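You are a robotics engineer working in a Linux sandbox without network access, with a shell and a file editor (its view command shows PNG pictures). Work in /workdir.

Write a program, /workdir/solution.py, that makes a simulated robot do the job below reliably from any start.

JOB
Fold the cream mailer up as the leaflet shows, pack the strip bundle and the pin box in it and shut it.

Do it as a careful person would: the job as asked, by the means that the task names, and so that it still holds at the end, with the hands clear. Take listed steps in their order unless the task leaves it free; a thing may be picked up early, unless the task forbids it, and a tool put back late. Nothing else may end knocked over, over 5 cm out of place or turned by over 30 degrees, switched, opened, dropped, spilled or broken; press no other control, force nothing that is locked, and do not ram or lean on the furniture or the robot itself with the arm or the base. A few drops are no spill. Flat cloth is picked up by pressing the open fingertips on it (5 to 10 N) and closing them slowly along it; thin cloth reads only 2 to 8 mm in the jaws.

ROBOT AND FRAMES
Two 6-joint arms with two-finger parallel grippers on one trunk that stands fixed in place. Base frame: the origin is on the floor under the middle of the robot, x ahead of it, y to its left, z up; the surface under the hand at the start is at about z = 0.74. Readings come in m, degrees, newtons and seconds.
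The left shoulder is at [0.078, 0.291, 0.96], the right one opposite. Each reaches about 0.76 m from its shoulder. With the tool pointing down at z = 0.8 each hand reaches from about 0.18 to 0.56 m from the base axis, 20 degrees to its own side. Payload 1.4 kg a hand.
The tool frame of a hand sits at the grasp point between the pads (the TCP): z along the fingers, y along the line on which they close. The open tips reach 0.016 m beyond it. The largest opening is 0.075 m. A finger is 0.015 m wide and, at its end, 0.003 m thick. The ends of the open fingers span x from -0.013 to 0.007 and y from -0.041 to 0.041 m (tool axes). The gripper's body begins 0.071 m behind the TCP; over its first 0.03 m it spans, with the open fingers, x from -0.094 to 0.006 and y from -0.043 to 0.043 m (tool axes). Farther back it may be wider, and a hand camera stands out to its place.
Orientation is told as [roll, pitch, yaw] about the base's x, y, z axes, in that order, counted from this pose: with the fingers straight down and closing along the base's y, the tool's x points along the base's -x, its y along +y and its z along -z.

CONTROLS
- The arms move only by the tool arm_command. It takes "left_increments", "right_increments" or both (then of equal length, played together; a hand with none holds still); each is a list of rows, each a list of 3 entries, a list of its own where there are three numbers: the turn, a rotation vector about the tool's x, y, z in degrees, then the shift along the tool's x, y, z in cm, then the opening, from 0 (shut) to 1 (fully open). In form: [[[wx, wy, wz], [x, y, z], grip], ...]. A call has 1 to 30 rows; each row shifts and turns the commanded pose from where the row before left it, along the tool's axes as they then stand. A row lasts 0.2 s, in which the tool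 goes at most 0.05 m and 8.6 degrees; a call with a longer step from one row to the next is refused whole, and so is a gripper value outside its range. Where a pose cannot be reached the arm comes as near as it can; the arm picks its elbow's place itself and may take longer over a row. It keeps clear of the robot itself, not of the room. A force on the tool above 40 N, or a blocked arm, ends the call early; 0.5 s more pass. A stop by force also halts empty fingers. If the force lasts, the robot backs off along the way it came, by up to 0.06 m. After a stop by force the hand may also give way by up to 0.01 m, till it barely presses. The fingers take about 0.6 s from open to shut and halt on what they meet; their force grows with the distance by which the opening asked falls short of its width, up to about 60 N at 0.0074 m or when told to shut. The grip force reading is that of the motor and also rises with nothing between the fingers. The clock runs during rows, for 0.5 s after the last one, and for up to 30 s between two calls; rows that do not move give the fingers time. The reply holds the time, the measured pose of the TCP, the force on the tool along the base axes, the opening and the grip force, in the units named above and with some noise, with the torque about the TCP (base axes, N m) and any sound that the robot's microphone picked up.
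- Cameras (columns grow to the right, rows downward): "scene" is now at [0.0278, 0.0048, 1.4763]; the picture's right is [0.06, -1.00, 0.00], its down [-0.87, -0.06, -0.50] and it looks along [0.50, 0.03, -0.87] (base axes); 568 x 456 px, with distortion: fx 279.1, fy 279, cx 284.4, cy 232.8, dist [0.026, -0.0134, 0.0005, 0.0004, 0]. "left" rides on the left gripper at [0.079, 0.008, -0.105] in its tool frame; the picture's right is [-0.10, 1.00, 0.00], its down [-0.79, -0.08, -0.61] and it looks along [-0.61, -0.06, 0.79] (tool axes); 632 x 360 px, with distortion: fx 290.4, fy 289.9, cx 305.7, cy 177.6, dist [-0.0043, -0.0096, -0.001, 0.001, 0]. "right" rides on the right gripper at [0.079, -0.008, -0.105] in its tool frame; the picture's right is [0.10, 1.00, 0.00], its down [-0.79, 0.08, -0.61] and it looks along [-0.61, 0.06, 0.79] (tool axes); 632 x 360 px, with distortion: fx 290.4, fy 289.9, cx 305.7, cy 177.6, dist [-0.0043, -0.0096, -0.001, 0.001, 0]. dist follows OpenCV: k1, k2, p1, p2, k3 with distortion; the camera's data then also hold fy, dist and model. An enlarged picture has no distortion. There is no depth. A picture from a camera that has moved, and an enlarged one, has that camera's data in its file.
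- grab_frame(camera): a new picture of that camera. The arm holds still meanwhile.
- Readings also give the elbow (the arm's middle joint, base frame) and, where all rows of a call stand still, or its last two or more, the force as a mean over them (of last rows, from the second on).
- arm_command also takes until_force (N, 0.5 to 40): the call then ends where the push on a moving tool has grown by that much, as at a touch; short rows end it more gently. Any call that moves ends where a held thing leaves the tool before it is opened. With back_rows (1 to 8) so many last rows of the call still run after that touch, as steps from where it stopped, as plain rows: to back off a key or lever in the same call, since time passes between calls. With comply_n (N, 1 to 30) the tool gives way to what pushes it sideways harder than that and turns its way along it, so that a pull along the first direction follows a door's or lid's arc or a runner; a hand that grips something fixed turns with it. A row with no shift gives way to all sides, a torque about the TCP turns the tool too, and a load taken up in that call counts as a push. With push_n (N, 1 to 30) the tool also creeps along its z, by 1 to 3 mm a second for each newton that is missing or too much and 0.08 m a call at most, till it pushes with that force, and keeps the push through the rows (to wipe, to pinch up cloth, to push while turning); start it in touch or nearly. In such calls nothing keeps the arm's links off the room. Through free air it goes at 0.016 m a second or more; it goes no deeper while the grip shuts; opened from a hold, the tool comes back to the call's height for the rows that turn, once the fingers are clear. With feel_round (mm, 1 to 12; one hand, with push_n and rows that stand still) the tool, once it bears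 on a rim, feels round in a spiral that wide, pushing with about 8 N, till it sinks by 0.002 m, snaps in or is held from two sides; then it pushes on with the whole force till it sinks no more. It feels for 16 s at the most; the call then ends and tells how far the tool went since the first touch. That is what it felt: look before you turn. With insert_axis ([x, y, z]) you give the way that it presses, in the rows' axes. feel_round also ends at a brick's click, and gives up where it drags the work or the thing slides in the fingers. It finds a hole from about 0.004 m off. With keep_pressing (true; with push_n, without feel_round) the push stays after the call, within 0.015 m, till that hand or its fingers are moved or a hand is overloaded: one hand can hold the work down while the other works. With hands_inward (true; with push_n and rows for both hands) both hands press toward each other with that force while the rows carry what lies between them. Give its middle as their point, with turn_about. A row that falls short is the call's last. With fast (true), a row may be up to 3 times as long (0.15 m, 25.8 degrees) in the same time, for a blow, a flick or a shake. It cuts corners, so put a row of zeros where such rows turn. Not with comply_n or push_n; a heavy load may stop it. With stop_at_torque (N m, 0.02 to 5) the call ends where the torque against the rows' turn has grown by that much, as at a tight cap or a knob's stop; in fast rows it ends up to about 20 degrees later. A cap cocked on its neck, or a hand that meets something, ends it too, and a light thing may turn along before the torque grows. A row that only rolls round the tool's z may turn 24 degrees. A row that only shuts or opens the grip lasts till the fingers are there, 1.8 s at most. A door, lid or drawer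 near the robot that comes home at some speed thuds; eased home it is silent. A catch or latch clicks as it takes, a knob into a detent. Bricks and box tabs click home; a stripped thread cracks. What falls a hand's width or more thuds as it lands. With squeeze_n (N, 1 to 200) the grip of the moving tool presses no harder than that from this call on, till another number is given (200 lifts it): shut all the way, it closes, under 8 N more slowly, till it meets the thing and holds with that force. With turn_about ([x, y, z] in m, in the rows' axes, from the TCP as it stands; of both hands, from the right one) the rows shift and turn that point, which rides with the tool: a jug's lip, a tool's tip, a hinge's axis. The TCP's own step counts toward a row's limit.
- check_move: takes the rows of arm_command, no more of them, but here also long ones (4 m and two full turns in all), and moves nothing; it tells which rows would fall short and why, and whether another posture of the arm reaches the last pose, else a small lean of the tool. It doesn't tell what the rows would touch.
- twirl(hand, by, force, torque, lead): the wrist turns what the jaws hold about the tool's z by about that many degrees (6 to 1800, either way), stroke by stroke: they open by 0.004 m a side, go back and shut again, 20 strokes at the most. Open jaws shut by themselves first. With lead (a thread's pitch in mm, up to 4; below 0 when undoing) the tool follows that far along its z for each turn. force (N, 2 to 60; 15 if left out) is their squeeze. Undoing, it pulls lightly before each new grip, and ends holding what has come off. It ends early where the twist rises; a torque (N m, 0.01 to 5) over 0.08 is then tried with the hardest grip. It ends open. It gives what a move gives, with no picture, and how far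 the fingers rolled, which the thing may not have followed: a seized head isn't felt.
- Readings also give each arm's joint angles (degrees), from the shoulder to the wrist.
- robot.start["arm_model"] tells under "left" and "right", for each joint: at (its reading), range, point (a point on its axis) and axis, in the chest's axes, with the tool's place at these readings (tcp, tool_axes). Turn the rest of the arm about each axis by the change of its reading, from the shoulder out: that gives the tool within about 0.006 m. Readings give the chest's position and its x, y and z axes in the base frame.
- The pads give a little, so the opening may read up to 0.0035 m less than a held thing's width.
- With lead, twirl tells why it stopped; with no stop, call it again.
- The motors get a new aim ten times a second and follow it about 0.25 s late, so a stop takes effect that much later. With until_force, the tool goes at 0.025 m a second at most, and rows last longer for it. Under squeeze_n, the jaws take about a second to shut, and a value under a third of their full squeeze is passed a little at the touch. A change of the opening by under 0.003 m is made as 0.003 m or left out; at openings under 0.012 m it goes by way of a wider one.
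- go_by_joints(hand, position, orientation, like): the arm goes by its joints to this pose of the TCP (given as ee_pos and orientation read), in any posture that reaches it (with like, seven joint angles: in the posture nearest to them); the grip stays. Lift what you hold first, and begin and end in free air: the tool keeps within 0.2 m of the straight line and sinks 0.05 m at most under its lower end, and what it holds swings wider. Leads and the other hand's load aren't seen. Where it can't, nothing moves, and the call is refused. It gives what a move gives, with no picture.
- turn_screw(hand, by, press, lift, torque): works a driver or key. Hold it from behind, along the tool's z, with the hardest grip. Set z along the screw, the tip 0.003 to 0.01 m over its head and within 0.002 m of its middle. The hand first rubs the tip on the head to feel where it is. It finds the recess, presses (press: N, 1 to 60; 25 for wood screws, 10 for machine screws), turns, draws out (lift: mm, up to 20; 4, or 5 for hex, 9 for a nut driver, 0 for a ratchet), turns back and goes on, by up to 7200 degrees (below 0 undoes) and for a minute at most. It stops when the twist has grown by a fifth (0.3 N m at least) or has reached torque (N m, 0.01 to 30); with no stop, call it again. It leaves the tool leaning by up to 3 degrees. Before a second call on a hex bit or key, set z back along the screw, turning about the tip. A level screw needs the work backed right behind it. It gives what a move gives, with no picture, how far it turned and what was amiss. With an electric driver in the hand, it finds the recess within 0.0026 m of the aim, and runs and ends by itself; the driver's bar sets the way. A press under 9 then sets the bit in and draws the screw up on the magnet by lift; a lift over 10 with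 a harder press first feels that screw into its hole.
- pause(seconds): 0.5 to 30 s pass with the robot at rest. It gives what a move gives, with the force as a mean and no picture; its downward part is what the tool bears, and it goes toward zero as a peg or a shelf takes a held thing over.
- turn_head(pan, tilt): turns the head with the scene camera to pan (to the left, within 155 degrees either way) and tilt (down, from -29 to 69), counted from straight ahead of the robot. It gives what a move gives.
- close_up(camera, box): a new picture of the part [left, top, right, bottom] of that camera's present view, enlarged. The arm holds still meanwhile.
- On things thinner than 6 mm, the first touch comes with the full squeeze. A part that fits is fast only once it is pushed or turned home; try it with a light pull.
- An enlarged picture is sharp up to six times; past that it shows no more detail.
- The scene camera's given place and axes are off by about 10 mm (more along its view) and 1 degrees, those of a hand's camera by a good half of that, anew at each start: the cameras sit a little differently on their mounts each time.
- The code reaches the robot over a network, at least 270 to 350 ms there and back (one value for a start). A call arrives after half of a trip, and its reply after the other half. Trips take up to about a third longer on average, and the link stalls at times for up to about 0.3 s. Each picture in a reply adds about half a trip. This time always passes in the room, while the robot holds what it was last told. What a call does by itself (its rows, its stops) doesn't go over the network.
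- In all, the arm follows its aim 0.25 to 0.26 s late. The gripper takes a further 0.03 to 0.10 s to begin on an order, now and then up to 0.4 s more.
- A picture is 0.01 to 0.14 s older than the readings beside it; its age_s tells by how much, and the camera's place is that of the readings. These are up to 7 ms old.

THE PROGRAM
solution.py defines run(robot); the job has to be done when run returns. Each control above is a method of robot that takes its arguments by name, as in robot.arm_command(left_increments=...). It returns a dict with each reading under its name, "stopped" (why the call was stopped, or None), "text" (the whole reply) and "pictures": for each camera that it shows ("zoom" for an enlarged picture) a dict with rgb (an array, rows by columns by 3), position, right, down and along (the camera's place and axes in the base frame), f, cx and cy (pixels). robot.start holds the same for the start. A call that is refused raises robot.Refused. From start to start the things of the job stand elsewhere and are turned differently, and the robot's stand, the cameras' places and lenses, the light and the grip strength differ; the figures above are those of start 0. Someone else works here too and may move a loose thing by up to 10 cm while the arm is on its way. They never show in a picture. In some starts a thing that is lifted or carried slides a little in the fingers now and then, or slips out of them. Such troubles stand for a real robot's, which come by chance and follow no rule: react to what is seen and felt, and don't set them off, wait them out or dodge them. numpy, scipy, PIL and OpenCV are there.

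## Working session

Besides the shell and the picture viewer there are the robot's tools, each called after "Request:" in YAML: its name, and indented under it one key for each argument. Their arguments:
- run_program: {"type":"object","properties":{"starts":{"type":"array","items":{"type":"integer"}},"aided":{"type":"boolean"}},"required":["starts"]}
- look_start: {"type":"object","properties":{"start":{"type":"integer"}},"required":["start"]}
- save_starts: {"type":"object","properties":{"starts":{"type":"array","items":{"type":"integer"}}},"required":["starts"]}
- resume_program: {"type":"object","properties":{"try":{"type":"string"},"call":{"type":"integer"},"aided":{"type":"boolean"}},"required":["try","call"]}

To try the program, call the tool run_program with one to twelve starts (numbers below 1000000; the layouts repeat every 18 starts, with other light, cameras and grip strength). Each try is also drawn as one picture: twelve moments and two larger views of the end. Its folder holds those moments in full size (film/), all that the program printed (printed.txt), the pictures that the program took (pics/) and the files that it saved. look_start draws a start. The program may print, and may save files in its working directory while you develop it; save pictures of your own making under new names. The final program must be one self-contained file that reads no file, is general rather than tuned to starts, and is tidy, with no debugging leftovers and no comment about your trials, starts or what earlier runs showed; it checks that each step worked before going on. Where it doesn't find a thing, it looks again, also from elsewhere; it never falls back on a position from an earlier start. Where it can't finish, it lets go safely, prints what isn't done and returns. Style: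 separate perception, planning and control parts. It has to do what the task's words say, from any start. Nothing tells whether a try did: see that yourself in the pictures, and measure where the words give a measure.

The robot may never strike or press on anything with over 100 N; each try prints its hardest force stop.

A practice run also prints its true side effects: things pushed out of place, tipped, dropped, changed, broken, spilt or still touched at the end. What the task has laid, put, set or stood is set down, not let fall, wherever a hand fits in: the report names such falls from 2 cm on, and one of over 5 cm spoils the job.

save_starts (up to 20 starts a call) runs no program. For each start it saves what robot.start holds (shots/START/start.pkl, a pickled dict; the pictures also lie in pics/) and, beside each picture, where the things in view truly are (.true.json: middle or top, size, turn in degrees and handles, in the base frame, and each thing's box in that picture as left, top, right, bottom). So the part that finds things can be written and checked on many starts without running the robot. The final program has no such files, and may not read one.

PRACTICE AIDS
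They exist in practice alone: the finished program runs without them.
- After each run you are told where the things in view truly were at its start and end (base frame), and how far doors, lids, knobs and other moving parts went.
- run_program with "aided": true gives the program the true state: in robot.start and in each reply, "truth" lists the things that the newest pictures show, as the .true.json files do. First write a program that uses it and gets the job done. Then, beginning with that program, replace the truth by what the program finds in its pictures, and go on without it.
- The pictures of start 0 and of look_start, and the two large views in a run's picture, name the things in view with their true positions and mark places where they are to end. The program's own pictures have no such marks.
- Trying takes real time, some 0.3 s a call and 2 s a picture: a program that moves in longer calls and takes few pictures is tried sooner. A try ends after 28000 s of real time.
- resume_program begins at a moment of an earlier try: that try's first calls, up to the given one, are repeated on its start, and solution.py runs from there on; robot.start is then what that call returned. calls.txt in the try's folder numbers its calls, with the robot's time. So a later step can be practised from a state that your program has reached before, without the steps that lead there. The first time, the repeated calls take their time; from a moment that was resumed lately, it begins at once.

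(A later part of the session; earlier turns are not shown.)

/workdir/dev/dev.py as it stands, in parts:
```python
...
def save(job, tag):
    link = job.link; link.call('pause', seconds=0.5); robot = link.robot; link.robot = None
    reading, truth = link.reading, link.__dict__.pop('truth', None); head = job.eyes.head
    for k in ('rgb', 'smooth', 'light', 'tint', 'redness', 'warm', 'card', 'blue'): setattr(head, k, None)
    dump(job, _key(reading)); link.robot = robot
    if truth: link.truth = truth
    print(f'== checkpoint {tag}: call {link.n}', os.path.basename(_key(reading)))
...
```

Request:
run_program:
  starts: [100,101,102,103,104,105,106,107,108,109]

```text
start 100: the program ran to its end; ended at 776 s after 289 calls; force stops 0; side effects: none; picture: runs/093_start100/film.png
truly, at the start (base frame, m): cream mailer middle [0.317, 0.181, 0.741], turned -25.0 degrees; strip bundle middle [0.265, -0.171, 0.756], turned 105.0 degrees; cream mailer inside top [0.319, 0.184, 0.743], turned -25.0 degrees; pin box middle [0.352, -0.147, 0.756], turned 98.0 degrees; cream mailer back wall middle [0.354, 0.259, 0.741], turned to -0.0 degrees (shut 90.0, open 0.0); black order tray middle [0.309, -0.161, 0.745], turned 102.0 degrees; cream mailer right back ear middle [0.457, 0.208, 0.741], turned to 0.0 degrees (shut 90.0, open 0.0); cream mailer lid middle [0.39, 0.335, 0.741], turned to -0.0 degrees (shut 90.0, open 0.0); cream mailer right lid wing middle [0.484, 0.291, 0.741], turned to 0.0 degrees (shut 90.0, open 0.0); cream mailer right outer wall middle [0.428, 0.128, 0.741], turned to -0.0 degrees (shut 90.0, open 0.0); cream mailer right wall top middle [0.458, 0.114, 0.741], turned to 0.0 degrees (shut 90.0, open 0.0); cream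 mailer left back ear middle [0.249, 0.306, 0.741], turned to 0.0 degrees (shut 90.0, open 0.0); cream mailer front wall middle [0.281, 0.103, 0.741], turned to 0.0 degrees (shut 90.0, open 0.0); cream mailer left lid wing middle [0.296, 0.38, 0.741], turned to 0.0 degrees (shut 90.0, open 0.0); cream mailer right inner wall middle [0.487, 0.1, 0.741], turned to 0.0 degrees (shut 90.0, open 0.0); cream mailer right front ear middle [0.385, 0.055, 0.741], turned to -0.0 degrees (shut 90.0, open 0.0)
truly, at the end (base frame, m): cream mailer middle [0.392, 0.192, 0.741], turned -93.0 degrees; pin box middle [0.376, 0.198, 0.751], turned 86.0 degrees; cream mailer left wall top middle [0.397, 0.283, 0.801], turned to 78.8 degrees (shut 90.0, open 0.0); cream mailer left outer wall middle [0.397, 0.286, 0.771], turned to 89.6 degrees (shut 90.0, open 0.0); cream mailer left inner wall middle [0.396, 0.279, 0.773], turned to 100.4 degrees (shut 90.0, open 0.0); cream mailer left lid wing middle [0.397, 0.274, 0.777], turned to 89.9 degrees (shut 90.0, open 0.0); cream mailer front wall middle [0.335, 0.195, 0.771], turned to 89.1 degrees (shut 90.0, open 0.0); cream mailer tuck flap middle [0.338, 0.195, 0.77], turned to 88.5 degrees (shut 90.0, open 0.0); cream mailer lid middle [0.392, 0.192, 0.798], turned to 91.1 degrees (shut 90.0, open 0.0); black order tray middle [0.309, -0.161, 0.745], turned 102.0 degrees
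truly, parts that move: cream mailer back wall turns from 90 (shut) to 0 (open) degrees: -0 at the start, -0 to 148.8 on the way, 91.3 at the end; cream mailer right back ear turns from 90 (shut) to 0 (open) degrees: 0 at the start, -13.4 to 159.3 on the way, 89.5 at the end; cream mailer lid turns from 90 (shut) to 0 (open) degrees: -0 at the start, -11.4 to 91.1 on the way, 91.1 at the end; cream mailer right lid wing turns from 90 (shut) to 0 (open) degrees: 0 at the start, 0 to 149.1 on the way, 89 at the end; cream mailer right outer wall turns from 90 (shut) to 0 (open) degrees: -0 at the start, -0 to 90.4 on the way, 89.6 at the end; cream mailer right wall top turns from 90 (shut) to 0 (open) degrees: 0 at the start, 0 to 98.2 on the way, 80 at the end; cream mailer left back ear turns from 90 (shut) to 0 (open) degrees: 0 at the start, -29.7 to 157 on the way, 89.5 at the end; cream mailer front wall turns from 90 (shut) to 0 (open) degrees: 0 at the start, 0 to 101.7 on the way, 89.1 at the end
The mailer is folded, packed and shut.

start 101: the program ran to its end; ended at 747 s after 274 calls; force stops 0; side effects: none; picture: runs/093_start101/film.png
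truly, at the start (base frame, m): cream mailer middle [0.47, 0.144, 0.741], turned -21.0 degrees; strip bundle middle [0.501, -0.158, 0.756], turned -35.0 degrees; cream mailer inside top [0.472, 0.148, 0.743], turned -21.0 degrees; pin box middle [0.449, -0.232, 0.756], turned -42.0 degrees; cream mailer left lid wing middle [0.435, 0.341, 0.741], turned to 0.0 degrees (shut 90.0, open 0.0); cream mailer left back ear middle [0.394, 0.265, 0.741], turned to 0.0 degrees (shut 90.0, open 0.0); cream mailer tuck flap middle [0.561, 0.379, 0.741], turned to -0.0 degrees (shut 90.0, open 0.0); cream mailer lid middle [0.532, 0.303, 0.741], turned to -0.0 degrees (shut 90.0, open 0.0); cream mailer left inner wall middle [0.295, 0.212, 0.741], turned to -0.0 degrees (shut 90.0, open 0.0); cream mailer left wall top middle [0.325, 0.2, 0.741], turned to -0.0 degrees (shut 90.0, open 0.0); black order tray middle [0.473, -0.194, 0.745], turned -38.0 degrees; cream mailer left outer wall middle [0.356, 0.189, 0.741], turned to -0.0 degrees (shut 90.0, open 0.0); cream mailer back wall middle [0.501, 0.225, 0.741], turned to -0.0 degrees (shut 90.0, open 0.0)
truly, at the end (base frame, m): cream mailer middle [0.397, 0.202, 0.741], turned -89.0 degrees; pin box middle [0.38, 0.199, 0.751], turned 91.0 degrees; cream mailer left wall top middle [0.396, 0.293, 0.801], turned to 79.9 degrees (shut 90.0, open 0.0); cream mailer left outer wall middle [0.396, 0.296, 0.771], turned to 89.6 degrees (shut 90.0, open 0.0); cream mailer left inner wall middle [0.396, 0.289, 0.773], turned to 99.3 degrees (shut 90.0, open 0.0); cream mailer left lid wing middle [0.396, 0.284, 0.777], turned to 90.2 degrees (shut 90.0, open 0.0); cream mailer front wall middle [0.34, 0.202, 0.771], turned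 to 89.1 degrees (shut 90.0, open 0.0); cream mailer tuck flap middle [0.343, 0.202, 0.77], turned to 88.5 degrees (shut 90.0, open 0.0); cream mailer lid middle [0.397, 0.202, 0.798], turned to 91.1 degrees (shut 90.0, open 0.0)
truly, parts that move: cream mailer left lid wing turns from 90 (shut) to 0 (open) degrees: 0 at the start, -0.2 to 153.8 on the way, 90.2 at the end; cream mailer left back ear turns from 90 (shut) to 0 (open) degrees: 0 at the start, -29.2 to 156.4 on the way, 89.5 at the end; cream mailer tuck flap turns from 90 (shut) to 0 (open) degrees: -0 at the start, -1.1 to 126.9 on the way, 88.5 at the end; cream mailer lid turns from 90 (shut) to 0 (open) degrees: -0 at the start, -10.9 to 91.1 on the way, 91.1 at the end; cream mailer left inner wall turns from 90 (shut) to 0 (open) degrees: -0 at the start, -0 to 110.1 on the way, 99.3 at the end; cream mailer left wall top turns from 90 (shut) to 0 (open) degrees: -0 at the start, -0 to 99 on the way, 79.9 at the end; cream mailer left outer wall turns from 90 (shut) to 0 (open) degrees: -0 at the start, -0.1 to 90.4 on the way, 89.6 at the end; cream mailer back wall turns from 90 (shut) to 0 (open) degrees: -0 at the start, -0.1 to 148.6 on the way, 91.3 at the end
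The mailer is folded, packed and shut.

start 102: the program ran to its end; ended at 759 s after 278 calls; force stops 0; side effects: none; picture: runs/093_start102/film.png
truly, at the start (base frame, m): cream mailer middle [0.396, 0.21, 0.741], turned 9.0 degrees; strip bundle middle [0.318, -0.092, 0.756], turned 101.0 degrees; cream mailer inside top [0.396, 0.214, 0.743], turned 9.0 degrees; pin box middle [0.406, -0.074, 0.756], turned 94.0 degrees; cream mailer left outer wall middle [0.275, 0.191, 0.741], turned to -0.0 degrees (shut 90.0, open 0.0); cream mailer left back ear middle [0.27, 0.276, 0.741], turned to 0.0 degrees (shut 90.0, open 0.0); cream mailer back wall middle [0.383, 0.295, 0.741], turned to -0.0 degrees (shut 90.0, open 0.0); cream mailer left wall top middle [0.242, 0.186, 0.741], turned to 0.0 degrees (shut 90.0, open 0.0); cream mailer left front ear middle [0.296, 0.108, 0.741], turned to -0.0 degrees (shut 90.0, open 0.0); cream mailer front wall middle [0.41, 0.125, 0.741], turned to 0.0 degrees (shut 90.0, open 0.0); cream mailer left inner wall middle [0.21, 0.181, 0.741], turned to 0.0 degrees (shut 90.0, open 0.0); cream mailer left lid wing middle [0.267, 0.363, 0.741], turned to 0.0 degrees (shut 90.0, open 0.0); cream mailer lid middle [0.37, 0.378, 0.741], turned to -0.0 degrees (shut 90.0, open 0.0); cream mailer right outer wall middle [0.518, 0.229, 0.741], turned to -0.0 degrees (shut 90.0, open 0.0); cream mailer right back ear middle [0.496, 0.311, 0.741], turned to 0.0 degrees (shut 90.0, open 0.0); cream mailer right front ear middle [0.523, 0.144, 0.741], turned to -0.0 degrees (shut 90.0, open 0.0)
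truly, at the end (base frame, m): cream mailer middle [0.427, 0.188, 0.741], turned -99.0 degrees; pin box middle [0.41, 0.19, 0.751], turned 81.0 degrees; cream mailer left wall top middle [0.441, 0.278, 0.801], turned to 79.7 degrees (shut 90.0, open 0.0); cream mailer left outer wall middle [0.441, 0.281, 0.771], turned to 89.6 degrees (shut 90.0, open 0.0); cream mailer left inner wall middle [0.44, 0.274, 0.773], turned to 99.5 degrees (shut 90.0, open 0.0); cream mailer left lid wing middle [0.44, 0.268, 0.777], turned to 92.7 degrees (shut 90.0, open 0.0); cream mailer front wall middle [0.37, 0.197, 0.771], turned to 89.1 degrees (shut 90.0, open 0.0); cream mailer tuck flap middle [0.373, 0.197, 0.77], turned to 88.5 degrees (shut 90.0, open 0.0); cream mailer lid middle [0.427, 0.188, 0.798], turned to 91.1 degrees (shut 90.0, open 0.0)
truly, parts that move: cream mailer left outer wall turns from 90 (shut) to 0 (open) degrees: -0 at the start, -0 to 90.4 on the way, 89.6 at the end; cream mailer left back ear turns from 90 (shut) to 0 (open) degrees: 0 at the start, -28.6 to 162.9 on the way, 89.5 at the end; cream mailer back wall turns from 90 (shut) to 0 (open) degrees: -0 at the start, -0 to 148.5 on the way, 91.3 at the end; cream mailer left wall top turns from 90 (shut) to 0 (open) degrees: 0 at the start, 0 to 98.8 on the way, 79.7 at the end; cream mailer left front ear turns from 90 (shut) to 0 (open) degrees: -0 at the start, -0 to 168 on the way, 89.5 at the end; cream mailer front wall turns from 90 (shut) to 0 (open) degrees: 0 at the start, 0 to 100.1 on the way, 89.1 at the end; cream mailer left inner wall turns from 90 (shut) to 0 (open) degrees: 0 at the start, 0 to 109.7 on the way, 99.5 at the end; cream mailer left lid wing turns from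 90 (shut) to 0 (open) degrees: 0 at the start, -0.4 to 158.1 on the way, 92.7 at the end
The mailer is folded, packed and shut.

start 103: the program ran to its end; ended at 765 s after 279 calls; force stops 0; side effects: none; picture: runs/093_start103/film.png
truly, at the start (base frame, m): cream mailer middle [0.359, 0.182, 0.741], turned -30.0 degrees; strip bundle middle [0.409, -0.133, 0.756], turned -95.0 degrees; cream mailer inside top [0.361, 0.185, 0.743], turned -30.0 degrees; pin box middle [0.319, -0.125, 0.756], turned -102.0 degrees; black order tray middle [0.364, -0.127, 0.745], turned -98.0 degrees; cream mailer left outer wall middle [0.253, 0.244, 0.741], turned to -0.0 degrees (shut 90.0, open 0.0); cream mailer left back ear middle [0.303, 0.313, 0.741], turned to 0.0 degrees (shut 90.0, open 0.0); cream mailer back wall middle [0.403, 0.256, 0.741], turned to -0.0 degrees (shut 90.0, open 0.0); cream mailer left wall top middle [0.225, 0.261, 0.741], turned to -0.0 degrees (shut 90.0, open 0.0); cream mailer left front ear middle [0.217, 0.167, 0.741], turned to -0.0 degrees (shut 90.0, open 0.0); cream mailer left inner wall middle [0.197, 0.277, 0.741], turned to 0.0 degrees (shut 90.0, open 0.0); cream mailer front wall middle [0.316, 0.108, 0.741], turned to 0.0 degrees (shut 90.0, open 0.0); cream mailer left lid wing middle [0.356, 0.382, 0.741], turned to 0.0 degrees (shut 90.0, open 0.0); cream mailer right front ear middle [0.416, 0.051, 0.741], turned to -0.0 degrees (shut 90.0, open 0.0); cream mailer lid middle [0.445, 0.329, 0.741], turned to -0.0 degrees (shut 90.0, open 0.0); cream mailer right outer wall middle [0.465, 0.12, 0.741], turned to -0.0 degrees (shut 90.0, open 0.0)
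truly, at the end (base frame, m): cream mailer middle [0.386, 0.18, 0.741], turned -93.0 degrees; pin box middle [0.371, 0.185, 0.751], turned -93.0 degrees; cream mailer left wall top middle [0.392, 0.27, 0.801], turned to 79.6 degrees (shut 90.0, open 0.0); cream mailer left outer wall middle [0.392, 0.274, 0.771], turned to 89.6 degrees (shut 90.0, open 0.0); cream mailer left inner wall middle [0.392, 0.267, 0.773], turned to 99.6 degrees (shut 90.0, open 0.0); cream mailer left lid wing middle [0.392, 0.261, 0.777], turned to 92.7 degrees (shut 90.0, open 0.0); cream mailer front wall middle [0.33, 0.184, 0.771], turned to 89.1 degrees (shut 90.0, open 0.0); cream mailer tuck flap middle [0.333, 0.184, 0.77], turned to 88.5 degrees (shut 90.0, open 0.0); cream mailer lid middle [0.387, 0.18, 0.798], turned to 91.1 degrees (shut 90.0, open 0.0)
truly, parts that move: cream mailer left outer wall turns from 90 (shut) to 0 (open) degrees: -0 at the start, -0 to 90.5 on the way, 89.6 at the end; cream mailer left back ear turns from 90 (shut) to 0 (open) degrees: 0 at the start, -30.5 to 161.3 on the way, 89.5 at the end; cream mailer back wall turns from 90 (shut) to 0 (open) degrees: -0 at the start, -0 to 149 on the way, 91.3 at the end; cream mailer left wall top turns from 90 (shut) to 0 (open) degrees: -0 at the start, -0.1 to 98.9 on the way, 79.6 at the end; cream mailer left front ear turns from 90 (shut) to 0 (open) degrees: -0 at the start, -0 to 166.5 on the way, 89.5 at the end; cream mailer left inner wall turns from 90 (shut) to 0 (open) degrees: 0 at the start, -0.1 to 110.5 on the way, 99.6 at the end; cream mailer front wall turns from 90 (shut) to 0 (open) degrees: 0 at the start, 0 to 99.9 on the way, 89.1 at the end; cream mailer left lid wing turns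 from 90 (shut) to 0 (open) degrees: 0 at the start, -0.2 to 157.9 on the way, 92.7 at the end
The mailer is folded, packed and shut.

start 104: the program ran to its end; ended at 819 s after 290 calls; force stops 0; side effects: none; picture: runs/093_start104/film.png
truly, at the start (base frame, m): cream mailer middle [0.474, 0.284, 0.741], turned 10.0 degrees; strip bundle middle [0.447, -0.03, 0.756], turned 90.0 degrees; cream mailer inside top [0.473, 0.288, 0.743], turned 10.0 degrees; pin box middle [0.537, -0.029, 0.756], turned 83.0 degrees; cream mailer left lid wing middle [0.342, 0.435, 0.741], turned to 0.0 degrees (shut 90.0, open 0.0); cream mailer tuck flap middle [0.431, 0.531, 0.741], turned to -0.0 degrees (shut 90.0, open 0.0); cream mailer lid middle [0.445, 0.452, 0.741], turned to -0.0 degrees (shut 90.0, open 0.0); cream mailer left back ear middle [0.346, 0.348, 0.741], turned to 0.0 degrees (shut 90.0, open 0.0); cream mailer back wall middle [0.459, 0.369, 0.741], turned to -0.0 degrees (shut 90.0, open 0.0); cream mailer right lid wing middle [0.547, 0.47, 0.741], turned to 0.0 degrees (shut 90.0, open 0.0); cream mailer left inner wall middle [0.288, 0.252, 0.741], turned to 0.0 degrees (shut 90.0, open 0.0); cream mailer left wall top middle [0.32, 0.257, 0.741], turned to 0.0 degrees (shut 90.0, open 0.0); cream mailer left outer wall middle [0.352, 0.263, 0.741], turned to -0.0 degrees (shut 90.0, open 0.0); cream mailer right back ear middle [0.572, 0.387, 0.741], turned to 0.0 degrees (shut 90.0, open 0.0)
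truly, at the end (base frame, m): cream mailer middle [0.392, 0.182, 0.741], turned -95.0 degrees; pin box middle [0.379, 0.191, 0.751], turned 82.0 degrees; cream mailer left wall top middle [0.399, 0.272, 0.801], turned to 79.7 degrees (shut 90.0, open 0.0); cream mailer left outer wall middle [0.4, 0.276, 0.771], turned to 89.6 degrees (shut 90.0, open 0.0); cream mailer left inner wall middle [0.399, 0.269, 0.773], turned to 99.5 degrees (shut 90.0, open 0.0); cream mailer left lid wing middle [0.399, 0.264, 0.777], turned to 91.4 degrees (shut 90.0, open 0.0); cream mailer front wall middle [0.336, 0.187, 0.771], turned to 89.1 degrees (shut 90.0, open 0.0); cream mailer tuck flap middle [0.338, 0.187, 0.77], turned to 88.4 degrees (shut 90.0, open 0.0); cream mailer lid middle [0.393, 0.182, 0.798], turned to 91.1 degrees (shut 90.0, open 0.0)
truly, parts that move: cream mailer left lid wing turns from 90 (shut) to 0 (open) degrees: 0 at the start, -0.2 to 155.3 on the way, 91.4 at the end; cream mailer tuck flap turns from 90 (shut) to 0 (open) degrees: -0 at the start, -1 to 134.8 on the way, 88.4 at the end; cream mailer lid turns from 90 (shut) to 0 (open) degrees: -0 at the start, -10 to 91.2 on the way, 91.1 at the end; cream mailer left back ear turns from 90 (shut) to 0 (open) degrees: 0 at the start, -30.2 to 150 on the way, 89.5 at the end; cream mailer back wall turns from 90 (shut) to 0 (open) degrees: -0 at the start, -0.1 to 148.9 on the way, 91.3 at the end; cream mailer right lid wing turns from 90 (shut) to 0 (open) degrees: 0 at the start, 0 to 155.2 on the way, 92.4 at the end; cream mailer left inner wall turns from 90 (shut) to 0 (open) degrees: 0 at the start, 0 to 110.4 on the way, 99.5 at the end; cream mailer left wall top turns from 90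 (shut) to 0 (open) degrees: 0 at the start, 0 to 98.8 on the way, 79.7 at the end
The mailer is folded, packed and shut.

start 105: the program ran to its end; ended at 846 s after 318 calls; force stops 0; side effects: none; picture: runs/093_start105/film.png
truly, at the start (base frame, m): cream mailer middle [0.33, 0.17, 0.741], turned -126.0 degrees; strip bundle middle [0.324, -0.154, 0.756], turned -35.0 degrees; cream mailer inside top [0.334, 0.168, 0.743], turned -126.0 degrees; pin box middle [0.273, -0.229, 0.756], turned -42.0 degrees; cream mailer right outer wall middle [0.258, 0.071, 0.741], turned to -0.0 degrees (shut 90.0, open 0.0); cream mailer back wall middle [0.4, 0.119, 0.741], turned to -0.0 degrees (shut 90.0, open 0.0); cream mailer right back ear middle [0.331, 0.027, 0.741], turned to 0.0 degrees (shut 90.0, open 0.0); cream mailer right wall top middle [0.239, 0.044, 0.741], turned to 0.0 degrees (shut 90.0, open 0.0); cream mailer front wall middle [0.261, 0.221, 0.741], turned to 0.0 degrees (shut 90.0, open 0.0); cream mailer right front ear middle [0.194, 0.127, 0.741], turned to -0.0 degrees (shut 90.0, open 0.0); cream mailer right inner wall middle [0.22, 0.018, 0.741], turned to 0.0 degrees (shut 90.0, open 0.0); cream mailer lid middle [0.468, 0.07, 0.741], turned to -0.0 degrees (shut 90.0, open 0.0); cream mailer right lid wing middle [0.408, -0.015, 0.741], turned to 0.0 degrees (shut 90.0, open 0.0); cream mailer left outer wall middle [0.403, 0.27, 0.741], turned to -0.0 degrees (shut 90.0, open 0.0); cream mailer left back ear middle [0.466, 0.213, 0.741], turned to 0.0 degrees (shut 90.0, open 0.0); cream mailer left front ear middle [0.33, 0.313, 0.741], turned to -0.0 degrees (shut 90.0, open 0.0)
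truly, at the end (base frame, m): cream mailer middle [0.391, 0.195, 0.741], turned -94.0 degrees; pin box middle [0.372, 0.203, 0.751], turned 85.0 degrees; cream mailer left wall top middle [0.397, 0.285, 0.801], turned to 80.2 degrees (shut 90.0, open 0.0); cream mailer left outer wall middle [0.397, 0.288, 0.771], turned to 89.6 degrees (shut 90.0, open 0.0); cream mailer left inner wall middle [0.397, 0.281, 0.773], turned to 99.0 degrees (shut 90.0, open 0.0); cream mailer left lid wing middle [0.397, 0.277, 0.777], turned to 89.3 degrees (shut 90.0, open 0.0); cream mailer front wall middle [0.335, 0.199, 0.771], turned to 89.1 degrees (shut 90.0, open 0.0); cream mailer tuck flap middle [0.338, 0.199, 0.77], turned to 88.4 degrees (shut 90.0, open 0.0); black order tray middle [0.296, -0.19, 0.745], turned -38.0 degrees; cream mailer lid middle [0.392, 0.195, 0.798], turned to 91.1 degrees (shut 90.0, open 0.0)
truly, parts that move: cream mailer right outer wall turns from 90 (shut) to 0 (open) degrees: -0 at the start, -0.1 to 90.4 on the way, 89.6 at the end; cream mailer back wall turns from 90 (shut) to 0 (open) degrees: -0 at the start, -0.1 to 148.7 on the way, 91.3 at the end; cream mailer right back ear turns from 90 (shut) to 0 (open) degrees: 0 at the start, -13.4 to 158.3 on the way, 89.5 at the end; cream mailer right wall top turns from 90 (shut) to 0 (open) degrees: 0 at the start, -0.2 to 97.7 on the way, 80 at the end; cream mailer front wall turns from 90 (shut) to 0 (open) degrees: 0 at the start, 0 to 103.5 on the way, 89.1 at the end; cream mailer right front ear turns from 90 (shut) to 0 (open) degrees: -0 at the start, -0 to 163.5 on the way, 89.5 at the end; cream mailer right inner wall turns from 90 (shut) to 0 (open) degrees: 0 at the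 start, 0 to 109.7 on the way, 99.2 at the end; cream mailer lid turns from 90 (shut) to 0 (open) degrees: -0 at the start, -8.5 to 91.1 on the way, 91.1 at the end
The mailer is folded, packed and shut.

start 106: the program ran to its end; ended at 871 s after 355 calls; force stops 0; side effects: none; picture: runs/093_start106/film.png
truly, at the start (base frame, m): cream mailer middle [0.365, 0.235, 0.741], turned -33.0 degrees; strip bundle middle [0.405, -0.117, 0.756], turned -153.0 degrees; cream mailer inside top [0.367, 0.239, 0.743], turned -33.0 degrees; pin box middle [0.364, -0.036, 0.756], turned -160.0 degrees; cream mailer back wall middle [0.412, 0.307, 0.741], turned to -0.0 degrees (shut 90.0, open 0.0); cream mailer front wall middle [0.318, 0.164, 0.741], turned to 0.0 degrees (shut 90.0, open 0.0); cream mailer left outer wall middle [0.262, 0.303, 0.741], turned to -0.0 degrees (shut 90.0, open 0.0); cream mailer left back ear middle [0.316, 0.369, 0.741], turned to 0.0 degrees (shut 90.0, open 0.0); cream mailer left front ear middle [0.222, 0.228, 0.741], turned to -0.0 degrees (shut 90.0, open 0.0); cream mailer left wall top middle [0.235, 0.321, 0.741], turned to 0.0 degrees (shut 90.0, open 0.0); cream mailer right outer wall middle [0.468, 0.168, 0.741], turned to -0.0 degrees (shut 90.0, open 0.0); cream mailer right back ear middle [0.507, 0.243, 0.741], turned to 0.0 degrees (shut 90.0, open 0.0); cream mailer lid middle [0.459, 0.378, 0.741], turned to -0.0 degrees (shut 90.0, open 0.0); cream mailer right front ear middle [0.414, 0.102, 0.741], turned to -0.0 degrees (shut 90.0, open 0.0); cream mailer left inner wall middle [0.208, 0.339, 0.741], turned to 0.0 degrees (shut 90.0, open 0.0); cream mailer right wall top middle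 [0.495, 0.15, 0.741], turned to 0.0 degrees (shut 90.0, open 0.0)
truly, at the end (base frame, m): cream mailer middle [0.401, 0.197, 0.741], turned -95.0 degrees; pin box middle [0.386, 0.206, 0.751], turned -96.0 degrees; cream mailer left wall top middle [0.409, 0.287, 0.801], turned to 79.7 degrees (shut 90.0, open 0.0); cream mailer left outer wall middle [0.41, 0.29, 0.771], turned to 89.6 degrees (shut 90.0, open 0.0); cream mailer left inner wall middle [0.409, 0.283, 0.773], turned to 99.5 degrees (shut 90.0, open 0.0); cream mailer left lid wing middle [0.409, 0.278, 0.777], turned to 91.0 degrees (shut 90.0, open 0.0); cream mailer front wall middle [0.344, 0.202, 0.771], turned to 89.1 degrees (shut 90.0, open 0.0); cream mailer tuck flap middle [0.347, 0.202, 0.77], turned to 88.5 degrees (shut 90.0, open 0.0); cream mailer lid middle [0.401, 0.197, 0.798], turned to 91.1 degrees (shut 90.0, open 0.0)
truly, parts that move: cream mailer back wall turns from 90 (shut) to 0 (open) degrees: -0 at the start, -0.1 to 148.4 on the way, 91.3 at the end; cream mailer front wall turns from 90 (shut) to 0 (open) degrees: 0 at the start, 0 to 99.2 on the way, 89.1 at the end; cream mailer left outer wall turns from 90 (shut) to 0 (open) degrees: -0 at the start, -0.1 to 90.4 on the way, 89.6 at the end; cream mailer left back ear turns from 90 (shut) to 0 (open) degrees: 0 at the start, -28.4 to 160.4 on the way, 89.5 at the end; cream mailer left front ear turns from 90 (shut) to 0 (open) degrees: -0 at the start, -0 to 165.4 on the way, 89.5 at the end; cream mailer left wall top turns from 90 (shut) to 0 (open) degrees: 0 at the start, 0 to 98.5 on the way, 79.7 at the end; cream mailer right outer wall turns from 90 (shut) to 0 (open) degrees: -0 at the start,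 -0 to 90.4 on the way, 89.6 at the end; cream mailer right back ear turns from 90 (shut) to 0 (open) degrees: 0 at the start, -12.7 to 155 on the way, 89.5 at the end
pack the pin box: the right hand does not hold the pin box
The mailer is folded, packed and shut.

start 107: the program ran to its end; ended at 804 s after 293 calls; force stops 0; side effects: none; picture: runs/093_start107/film.png
truly, at the start (base frame, m): cream mailer middle [0.431, 0.253, 0.741], turned 24.0 degrees; strip bundle middle [0.418, -0.074, 0.756], turned -153.0 degrees; cream mailer inside top [0.43, 0.257, 0.743], turned 24.0 degrees; pin box middle [0.376, 0.006, 0.756], turned -160.0 degrees; cream mailer left back ear middle [0.292, 0.283, 0.741], turned to 0.0 degrees (shut 90.0, open 0.0); cream mailer left outer wall middle [0.319, 0.202, 0.741], turned to -0.0 degrees (shut 90.0, open 0.0); cream mailer left wall top middle [0.289, 0.189, 0.741], turned to 0.0 degrees (shut 90.0, open 0.0); cream mailer left inner wall middle [0.26, 0.176, 0.741], turned to 0.0 degrees (shut 90.0, open 0.0); cream mailer back wall middle [0.396, 0.332, 0.741], turned to -0.0 degrees (shut 90.0, open 0.0); cream mailer left lid wing middle [0.267, 0.367, 0.741], turned to 0.0 degrees (shut 90.0, open 0.0); cream mailer left front ear middle [0.361, 0.129, 0.741], turned to -0.0 degrees (shut 90.0, open 0.0); cream mailer lid middle [0.362, 0.408, 0.741], turned to -0.0 degrees (shut 90.0, open 0.0); cream mailer front wall middle [0.467, 0.175, 0.741], turned to 0.0 degrees (shut 90.0, open 0.0); cream mailer right back ear middle [0.501, 0.377, 0.741], turned to 0.0 degrees (shut 90.0, open 0.0); cream mailer tuck flap middle [0.328, 0.482, 0.741], turned to -0.0 degrees (shut 90.0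, open 0.0); cream mailer right outer wall middle [0.544, 0.303, 0.741], turned to -0.0 degrees (shut 90.0, open 0.0)
truly, at the end (base frame, m): cream mailer middle [0.401, 0.208, 0.741], turned -98.0 degrees; pin box middle [0.385, 0.216, 0.751], turned -98.0 degrees; cream mailer left wall top middle [0.413, 0.298, 0.801], turned to 81.2 degrees (shut 90.0, open 0.0); cream mailer left outer wall middle [0.414, 0.301, 0.771], turned to 89.6 degrees (shut 90.0, open 0.0); cream mailer left inner wall middle [0.413, 0.294, 0.773], turned to 98.0 degrees (shut 90.0, open 0.0); cream mailer left lid wing middle [0.412, 0.288, 0.777], turned to 93.1 degrees (shut 90.0, open 0.0); cream mailer front wall middle [0.344, 0.217, 0.771], turned to 89.1 degrees (shut 90.0, open 0.0); cream mailer tuck flap middle [0.347, 0.216, 0.77], turned to 88.4 degrees (shut 90.0, open 0.0); cream mailer lid middle [0.401, 0.208, 0.798], turned to 91.1 degrees (shut 90.0, open 0.0)
truly, parts that move: cream mailer left back ear turns from 90 (shut) to 0 (open) degrees: 0 at the start, -30.7 to 158.8 on the way, 89.5 at the end; cream mailer left outer wall turns from 90 (shut) to 0 (open) degrees: -0 at the start, -0.1 to 90.5 on the way, 89.6 at the end; cream mailer left wall top turns from 90 (shut) to 0 (open) degrees: 0 at the start, 0 to 99 on the way, 81.2 at the end; cream mailer left inner wall turns from 90 (shut) to 0 (open) degrees: 0 at the start, 0 to 102.1 on the way, 98 at the end; cream mailer back wall turns from 90 (shut) to 0 (open) degrees: -0 at the start, -0.1 to 149 on the way, 91.3 at the end; cream mailer left lid wing turns from 90 (shut) to 0 (open) degrees: 0 at the start, 0 to 158.9 on the way, 93.1 at the end; cream mailer left front ear turns from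 90 (shut) to 0 (open) degrees: -0 at the start, -0 to 167.7 on the way, 89.5 at the end; cream mailer lid turns from 90 (shut) to 0 (open) degrees: -0 at the start, -10.5 to 91.1 on the way, 91.1 at the end
The mailer is folded, packed and shut.

start 108: the program ran to its end; ended at 851 s after 334 calls; force stops 0; side effects: none; picture: runs/093_start108/film.png
truly, at the start (base frame, m): cream mailer middle [0.307, 0.161, 0.741], turned -86.0 degrees; strip bundle middle [0.25, -0.2, 0.756], turned 88.0 degrees; cream mailer inside top [0.311, 0.161, 0.743], turned -86.0 degrees; pin box middle [0.34, -0.203, 0.756], turned 81.0 degrees; cream mailer back wall middle [0.393, 0.167, 0.741], turned to -0.0 degrees (shut 90.0, open 0.0); cream mailer left outer wall middle [0.299, 0.284, 0.741], turned to -0.0 degrees (shut 90.0, open 0.0); cream mailer left back ear middle [0.384, 0.281, 0.741], turned to 0.0 degrees (shut 90.0, open 0.0); cream mailer left wall top middle [0.297, 0.317, 0.741], turned to 0.0 degrees (shut 90.0, open 0.0); cream mailer front wall middle [0.221, 0.156, 0.741], turned to 0.0 degrees (shut 90.0, open 0.0); cream mailer left front ear middle [0.215, 0.27, 0.741], turned to -0.0 degrees (shut 90.0, open 0.0); cream mailer lid middle [0.477, 0.172, 0.741], turned to -0.0 degrees (shut 90.0, open 0.0); cream mailer left inner wall middle [0.295, 0.349, 0.741], turned to 0.0 degrees (shut 90.0, open 0.0); cream mailer left lid wing middle [0.471, 0.276, 0.741], turned to 0.0 degrees (shut 90.0, open 0.0); cream mailer right back ear middle [0.399, 0.052, 0.741], turned to 0.0 degrees (shut 90.0, open 0.0); cream mailer right outer wall middle [0.315, 0.038, 0.741], turned to -0.0 degrees (shut 90.0, open 0.0); cream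 mailer right front ear middle [0.23, 0.041, 0.741], turned to -0.0 degrees (shut 90.0, open 0.0)
truly, at the end (base frame, m): cream mailer middle [0.389, 0.19, 0.741], turned -95.0 degrees; pin box middle [0.372, 0.197, 0.751], turned 85.0 degrees; cream mailer left wall top middle [0.398, 0.28, 0.801], turned to 79.7 degrees (shut 90.0, open 0.0); cream mailer left outer wall middle [0.398, 0.283, 0.771], turned to 89.6 degrees (shut 90.0, open 0.0); cream mailer left inner wall middle [0.398, 0.276, 0.773], turned to 99.4 degrees (shut 90.0, open 0.0); cream mailer left lid wing middle [0.397, 0.271, 0.777], turned to 91.5 degrees (shut 90.0, open 0.0); cream mailer front wall middle [0.333, 0.195, 0.771], turned to 89.1 degrees (shut 90.0, open 0.0); cream mailer tuck flap middle [0.336, 0.195, 0.77], turned to 88.5 degrees (shut 90.0, open 0.0); black order tray middle [0.295, -0.204, 0.745], turned 85.0 degrees; cream mailer lid middle [0.39, 0.19, 0.798], turned to 91.1 degrees (shut 90.0, open 0.0)
truly, parts that move: cream mailer back wall turns from 90 (shut) to 0 (open) degrees: -0 at the start, -0.1 to 148.5 on the way, 91.3 at the end; cream mailer left outer wall turns from 90 (shut) to 0 (open) degrees: -0 at the start, -0.1 to 90.4 on the way, 89.6 at the end; cream mailer left back ear turns from 90 (shut) to 0 (open) degrees: 0 at the start, -28.7 to 160.1 on the way, 89.5 at the end; cream mailer left wall top turns from 90 (shut) to 0 (open) degrees: 0 at the start, 0 to 98.1 on the way, 79.7 at the end; cream mailer front wall turns from 90 (shut) to 0 (open) degrees: 0 at the start, 0 to 90.8 on the way, 89.1 at the end; cream mailer left front ear turns from 90 (shut) to 0 (open) degrees: -0 at the start, -0.1 to 166 on the way, 89.5 at the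 end; cream mailer lid turns from 90 (shut) to 0 (open) degrees: -0 at the start, -10.3 to 91.1 on the way, 91.1 at the end; cream mailer left inner wall turns from 90 (shut) to 0 (open) degrees: 0 at the start, 0 to 109.7 on the way, 99.4 at the end
The mailer is folded, packed and shut.

start 109: the program ran to its end; ended at 811 s after 308 calls; force stops 0; side effects: none; picture: runs/093_start109/film.png
truly, at the start (base frame, m): cream mailer middle [0.453, 0.214, 0.741], turned -110.0 degrees; strip bundle middle [0.465, -0.153, 0.756], turned -76.0 degrees; cream mailer inside top [0.457, 0.212, 0.743], turned -110.0 degrees; pin box middle [0.377, -0.175, 0.756], turned -83.0 degrees; cream mailer front wall middle [0.373, 0.244, 0.741], turned to 0.0 degrees (shut 90.0, open 0.0); cream mailer right front ear middle [0.334, 0.135, 0.741], turned to -0.0 degrees (shut 90.0, open 0.0); cream mailer left front ear middle [0.414, 0.351, 0.741], turned to -0.0 degrees (shut 90.0, open 0.0); cream mailer right outer wall middle [0.41, 0.098, 0.741], turned to -0.0 degrees (shut 90.0, open 0.0); cream mailer left outer wall middle [0.496, 0.329, 0.741], turned to -0.0 degrees (shut 90.0, open 0.0); cream mailer right wall top middle [0.399, 0.068, 0.741], turned to 0.0 degrees (shut 90.0, open 0.0); cream mailer back wall middle [0.534, 0.184, 0.741], turned to -0.0 degrees (shut 90.0, open 0.0); cream mailer left wall top middle [0.507, 0.36, 0.741], turned to 0.0 degrees (shut 90.0, open 0.0); cream mailer right inner wall middle [0.387, 0.037, 0.741], turned to 0.0 degrees (shut 90.0, open 0.0); cream mailer right back ear middle [0.492, 0.076, 0.741], turned to 0.0 degrees (shut 90.0, open 0.0); cream mailer left back ear middle [0.572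, 0.292, 0.741], turned to 0.0 degrees (shut 90.0, open 0.0); cream mailer left inner wall middle [0.519, 0.39, 0.741], turned to 0.0 degrees (shut 90.0, open 0.0)
truly, at the end (base frame, m): cream mailer middle [0.39, 0.193, 0.741], turned -92.0 degrees; pin box middle [0.376, 0.195, 0.751], turned -92.0 degrees; cream mailer left wall top middle [0.393, 0.284, 0.801], turned to 79.8 degrees (shut 90.0, open 0.0); cream mailer left outer wall middle [0.393, 0.287, 0.771], turned to 89.6 degrees (shut 90.0, open 0.0); cream mailer left inner wall middle [0.393, 0.28, 0.773], turned to 99.4 degrees (shut 90.0, open 0.0); cream mailer left lid wing middle [0.393, 0.275, 0.777], turned to 90.6 degrees (shut 90.0, open 0.0); cream mailer front wall middle [0.333, 0.195, 0.771], turned to 89.1 degrees (shut 90.0, open 0.0); cream mailer tuck flap middle [0.336, 0.195, 0.77], turned to 88.5 degrees (shut 90.0, open 0.0); cream mailer lid middle [0.39, 0.193, 0.798], turned to 91.1 degrees (shut 90.0, open 0.0)
truly, parts that move: cream mailer front wall turns from 90 (shut) to 0 (open) degrees: 0 at the start, 0 to 100.4 on the way, 89.1 at the end; cream mailer right front ear turns from 90 (shut) to 0 (open) degrees: -0 at the start, -0 to 162.7 on the way, 89.5 at the end; cream mailer left front ear turns from 90 (shut) to 0 (open) degrees: -0 at the start, -0 to 167.3 on the way, 89.5 at the end; cream mailer right outer wall turns from 90 (shut) to 0 (open) degrees: -0 at the start, -0 to 90.4 on the way, 89.6 at the end; cream mailer left outer wall turns from 90 (shut) to 0 (open) degrees: -0 at the start, -0 to 90.5 on the way, 89.6 at the end; cream mailer right wall top turns from 90 (shut) to 0 (open) degrees: 0 at the start, -0.1 to 95.9 on the way, 79.6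 at the end; cream mailer back wall turns from 90 (shut) to 0 (open) degrees: -0 at the start, -0.1 to 148.2 on the way, 91.3 at the end; cream mailer left wall top turns from 90 (shut) to 0 (open) degrees: 0 at the start, -0.2 to 98.9 on the way, 79.8 at the end
roll the left wall: the left hand does not hold the side wall
The mailer is folded, packed and shut.
```

View /workdir/runs/093_start106/film.png

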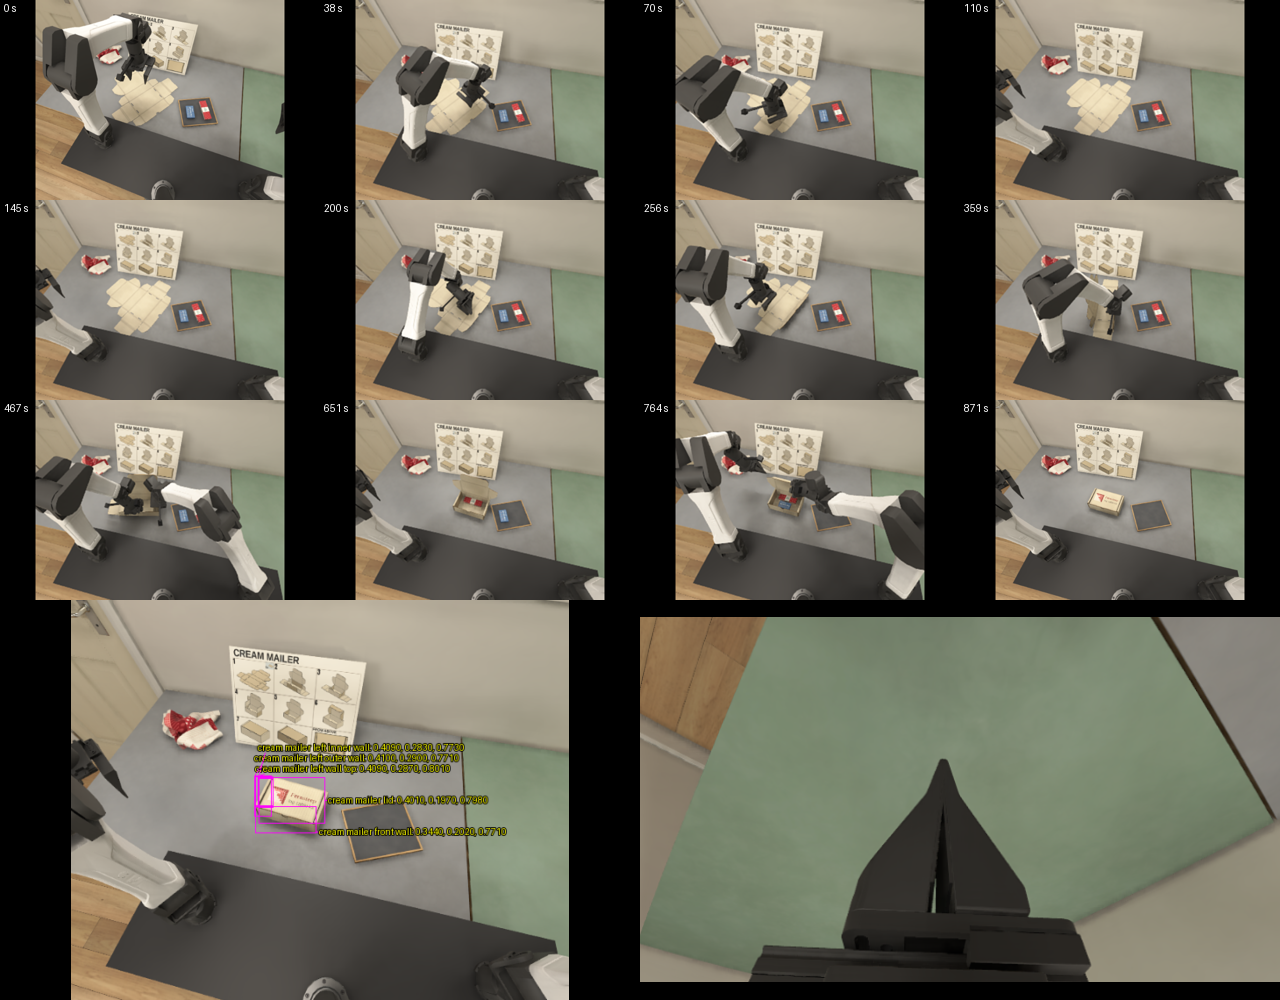

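```bash
cd /workdir && cp solution.py solution_v14_clean.py; ls runs/093_start106 runs/093_start106/film; ls runs/093_start106/pics | grep png | tail -42 | tr '\n' ' '; cat runs/093_start106/printed.txt; sed -n '225,300p' runs/093_start106/calls.txt | cut -c1-110; cat tools.py | head -30
```

```text
runs/093_start106:
calls.txt
film
film.png
pics
printed.txt
solution.py

runs/093_start106/film:
00_0s.png
01_38s.png
02_70s.png
03_110s.png
04_145s.png
05_200s.png
06_256s.png
07_359s.png
08_467s.png
09_651s.png
10_764s.png
11_871s.png
273_left.png 275_zoom.png 276_left.png 280_zoom.png 281_left.png 285_zoom.png 286_left.png 292_zoom.png 293_left.png 304_zoom.png 305_zoom.png 307_zoom.png 312_right.png 317_zoom.png 322_zoom.png 323_zoom.png 324_zoom.png 326_right.png 335_zoom.png 336_zoom.png 338_right.png 344_zoom.png 349_zoom.png 350_zoom.png 353_zoom.png 354_left.png 358_zoom.png 361_zoom.png 362_right.png 371_zoom.png 372_left.png 376_zoom.png 377_left.png 380_zoom.png 381_left.png 385_zoom.png 387_right.png 391_zoom.png 392_right.png 396_zoom.png 397_left.png 405_zoom.png pack the pin box: the right hand does not hold the pin box
The mailer is folded, packed and shut.
225 506.4 s close_up
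226 506.9 s grab_frame
227 515.8 s arm_command
228 517.0 s arm_command
229 522.8 s pause
230 527.1 s arm_command
231 527.6 s close_up
232 528.1 s grab_frame
233 534.6 s arm_command
234 535.0 s close_up
235 535.5 s grab_frame
236 544.2 s arm_command
237 550.1 s pause
238 554.5 s arm_command
239 554.9 s close_up
240 555.4 s grab_frame
241 559.9 s arm_command
242 561.8 s arm_command
243 562.2 s close_up
244 562.7 s grab_frame
245 565.4 s arm_command
246 568.2 s arm_command
247 570.1 s arm_command
248 572.2 s arm_command
249 573.7 s arm_command
250 574.1 s close_up
251 574.7 s grab_frame
252 584.7 s arm_command
253 586.2 s arm_command
254 589.2 s arm_command
255 592.2 s arm_command
256 598.8 s arm_command
257 599.9 s go_by_joints
258 603.0 s arm_command
259 605.4 s arm_command
260 607.3 s arm_command
261 607.7 s close_up
262 608.4 s close_up
263 611.5 s arm_command
264 611.8 s close_up
265 615.0 s arm_command
266 618.1 s arm_command
267 622.0 s arm_command
268 622.4 s grab_frame
269 626.1 s arm_command
270 628.8 s arm_command
271 630.7 s arm_command
272 634.0 s arm_command
273 634.4 s close_up
274 641.0 s arm_command
275 644.2 s arm_command
276 651.0 s arm_command
277 651.4 s close_up
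278 652.0 s close_up
279 652.6 s close_up
280 657.2 s arm_command
281 657.5 s grab_frame
282 661.3 s arm_command
283 664.0 s arm_command
284 666.2 s arm_command
285 667.4 s arm_command
286 669.1 s arm_command
287 670.5 s arm_command
288 674.6 s arm_command
289 675.7 s go_by_joints
290 676.1 s close_up
291 676.7 s close_up
292 681.3 s arm_command
293 681.7 s grab_frame
294 685.4 s arm_command
295 688.1 s arm_command
296 690.0 s arm_command
297 693.8 s arm_command
298 694.1 s close_up
299 700.7 s arm_command
300 703.9 s arm_command
import sys,glob,os
from PIL import Image, ImageDraw
def sheet(files,out='tmp/a.png',cols=3,scale=1.0):
    ims=[Image.open(f).convert('RGB') for f in files]
    ims=[i.resize((int(i.width*scale),int(i.height*scale)),Image.LANCZOS) for i in ims]
    w=max(i.width for i in ims); h=max(i.height for i in ims)
    rows=(len(ims)+cols-1)//cols
    W=Image.new('RGB',(w*min(cols,len(ims)),h*rows))
    for k,(i,f) in enumerate(zip(ims,files)):
        ImageDraw.Draw(i).text((3,3),os.path.basename(f)[:-4],fill=(255,255,0))
        W.paste(i,((k%cols)*w,(k//cols)*h))
    W.save(out)
if __name__=='__main__':
    a=sys.argv[1:]
    cols=3;scale=1.0
    while a and a[0].startswith('-'):
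        if a[0]=='-c': cols=int(a[1])
        if a[0]=='-s': scale=float(a[1])
        a=a[2:]
    sheet(a,cols=cols,scale=scale)
```

```bash
cd /workdir && python3 - <<'EOF'
import glob, os, json
from PIL import Image, ImageDraw
def zooms(d): return sorted(glob.glob(d+'/pics/*_zoom.png'))
W=Image.new('RGB',(1500,1200))
for k,d in enumerate(sorted(glob.glob('runs/093_*'))):
    z=zooms(d)
    for r,f in enumerate((z[-2],z[-1])):
        im=Image.open(f).convert('RGB'); w,h=im.size
        im=im.crop((int(w*.15),int(h*.15),int(w*.85),int(h*.85))).resize((300,300),Image.LANCZOS)
        ImageDraw.Draw(im).text((3,3),d[-3:]+' '+os.path.basename(f),fill=(255,0,255))
        W.paste(im,((k%5)*300,(k//5)*600+r*300))
W.save('tmp/b.png')
EOF
python3 tools.py -c 3 -s 0.6 runs/093_start106/pics/{324_zoom,326_right,335_zoom,336_zoom,338_right,350_zoom}.png
```

```text
(no output)
```

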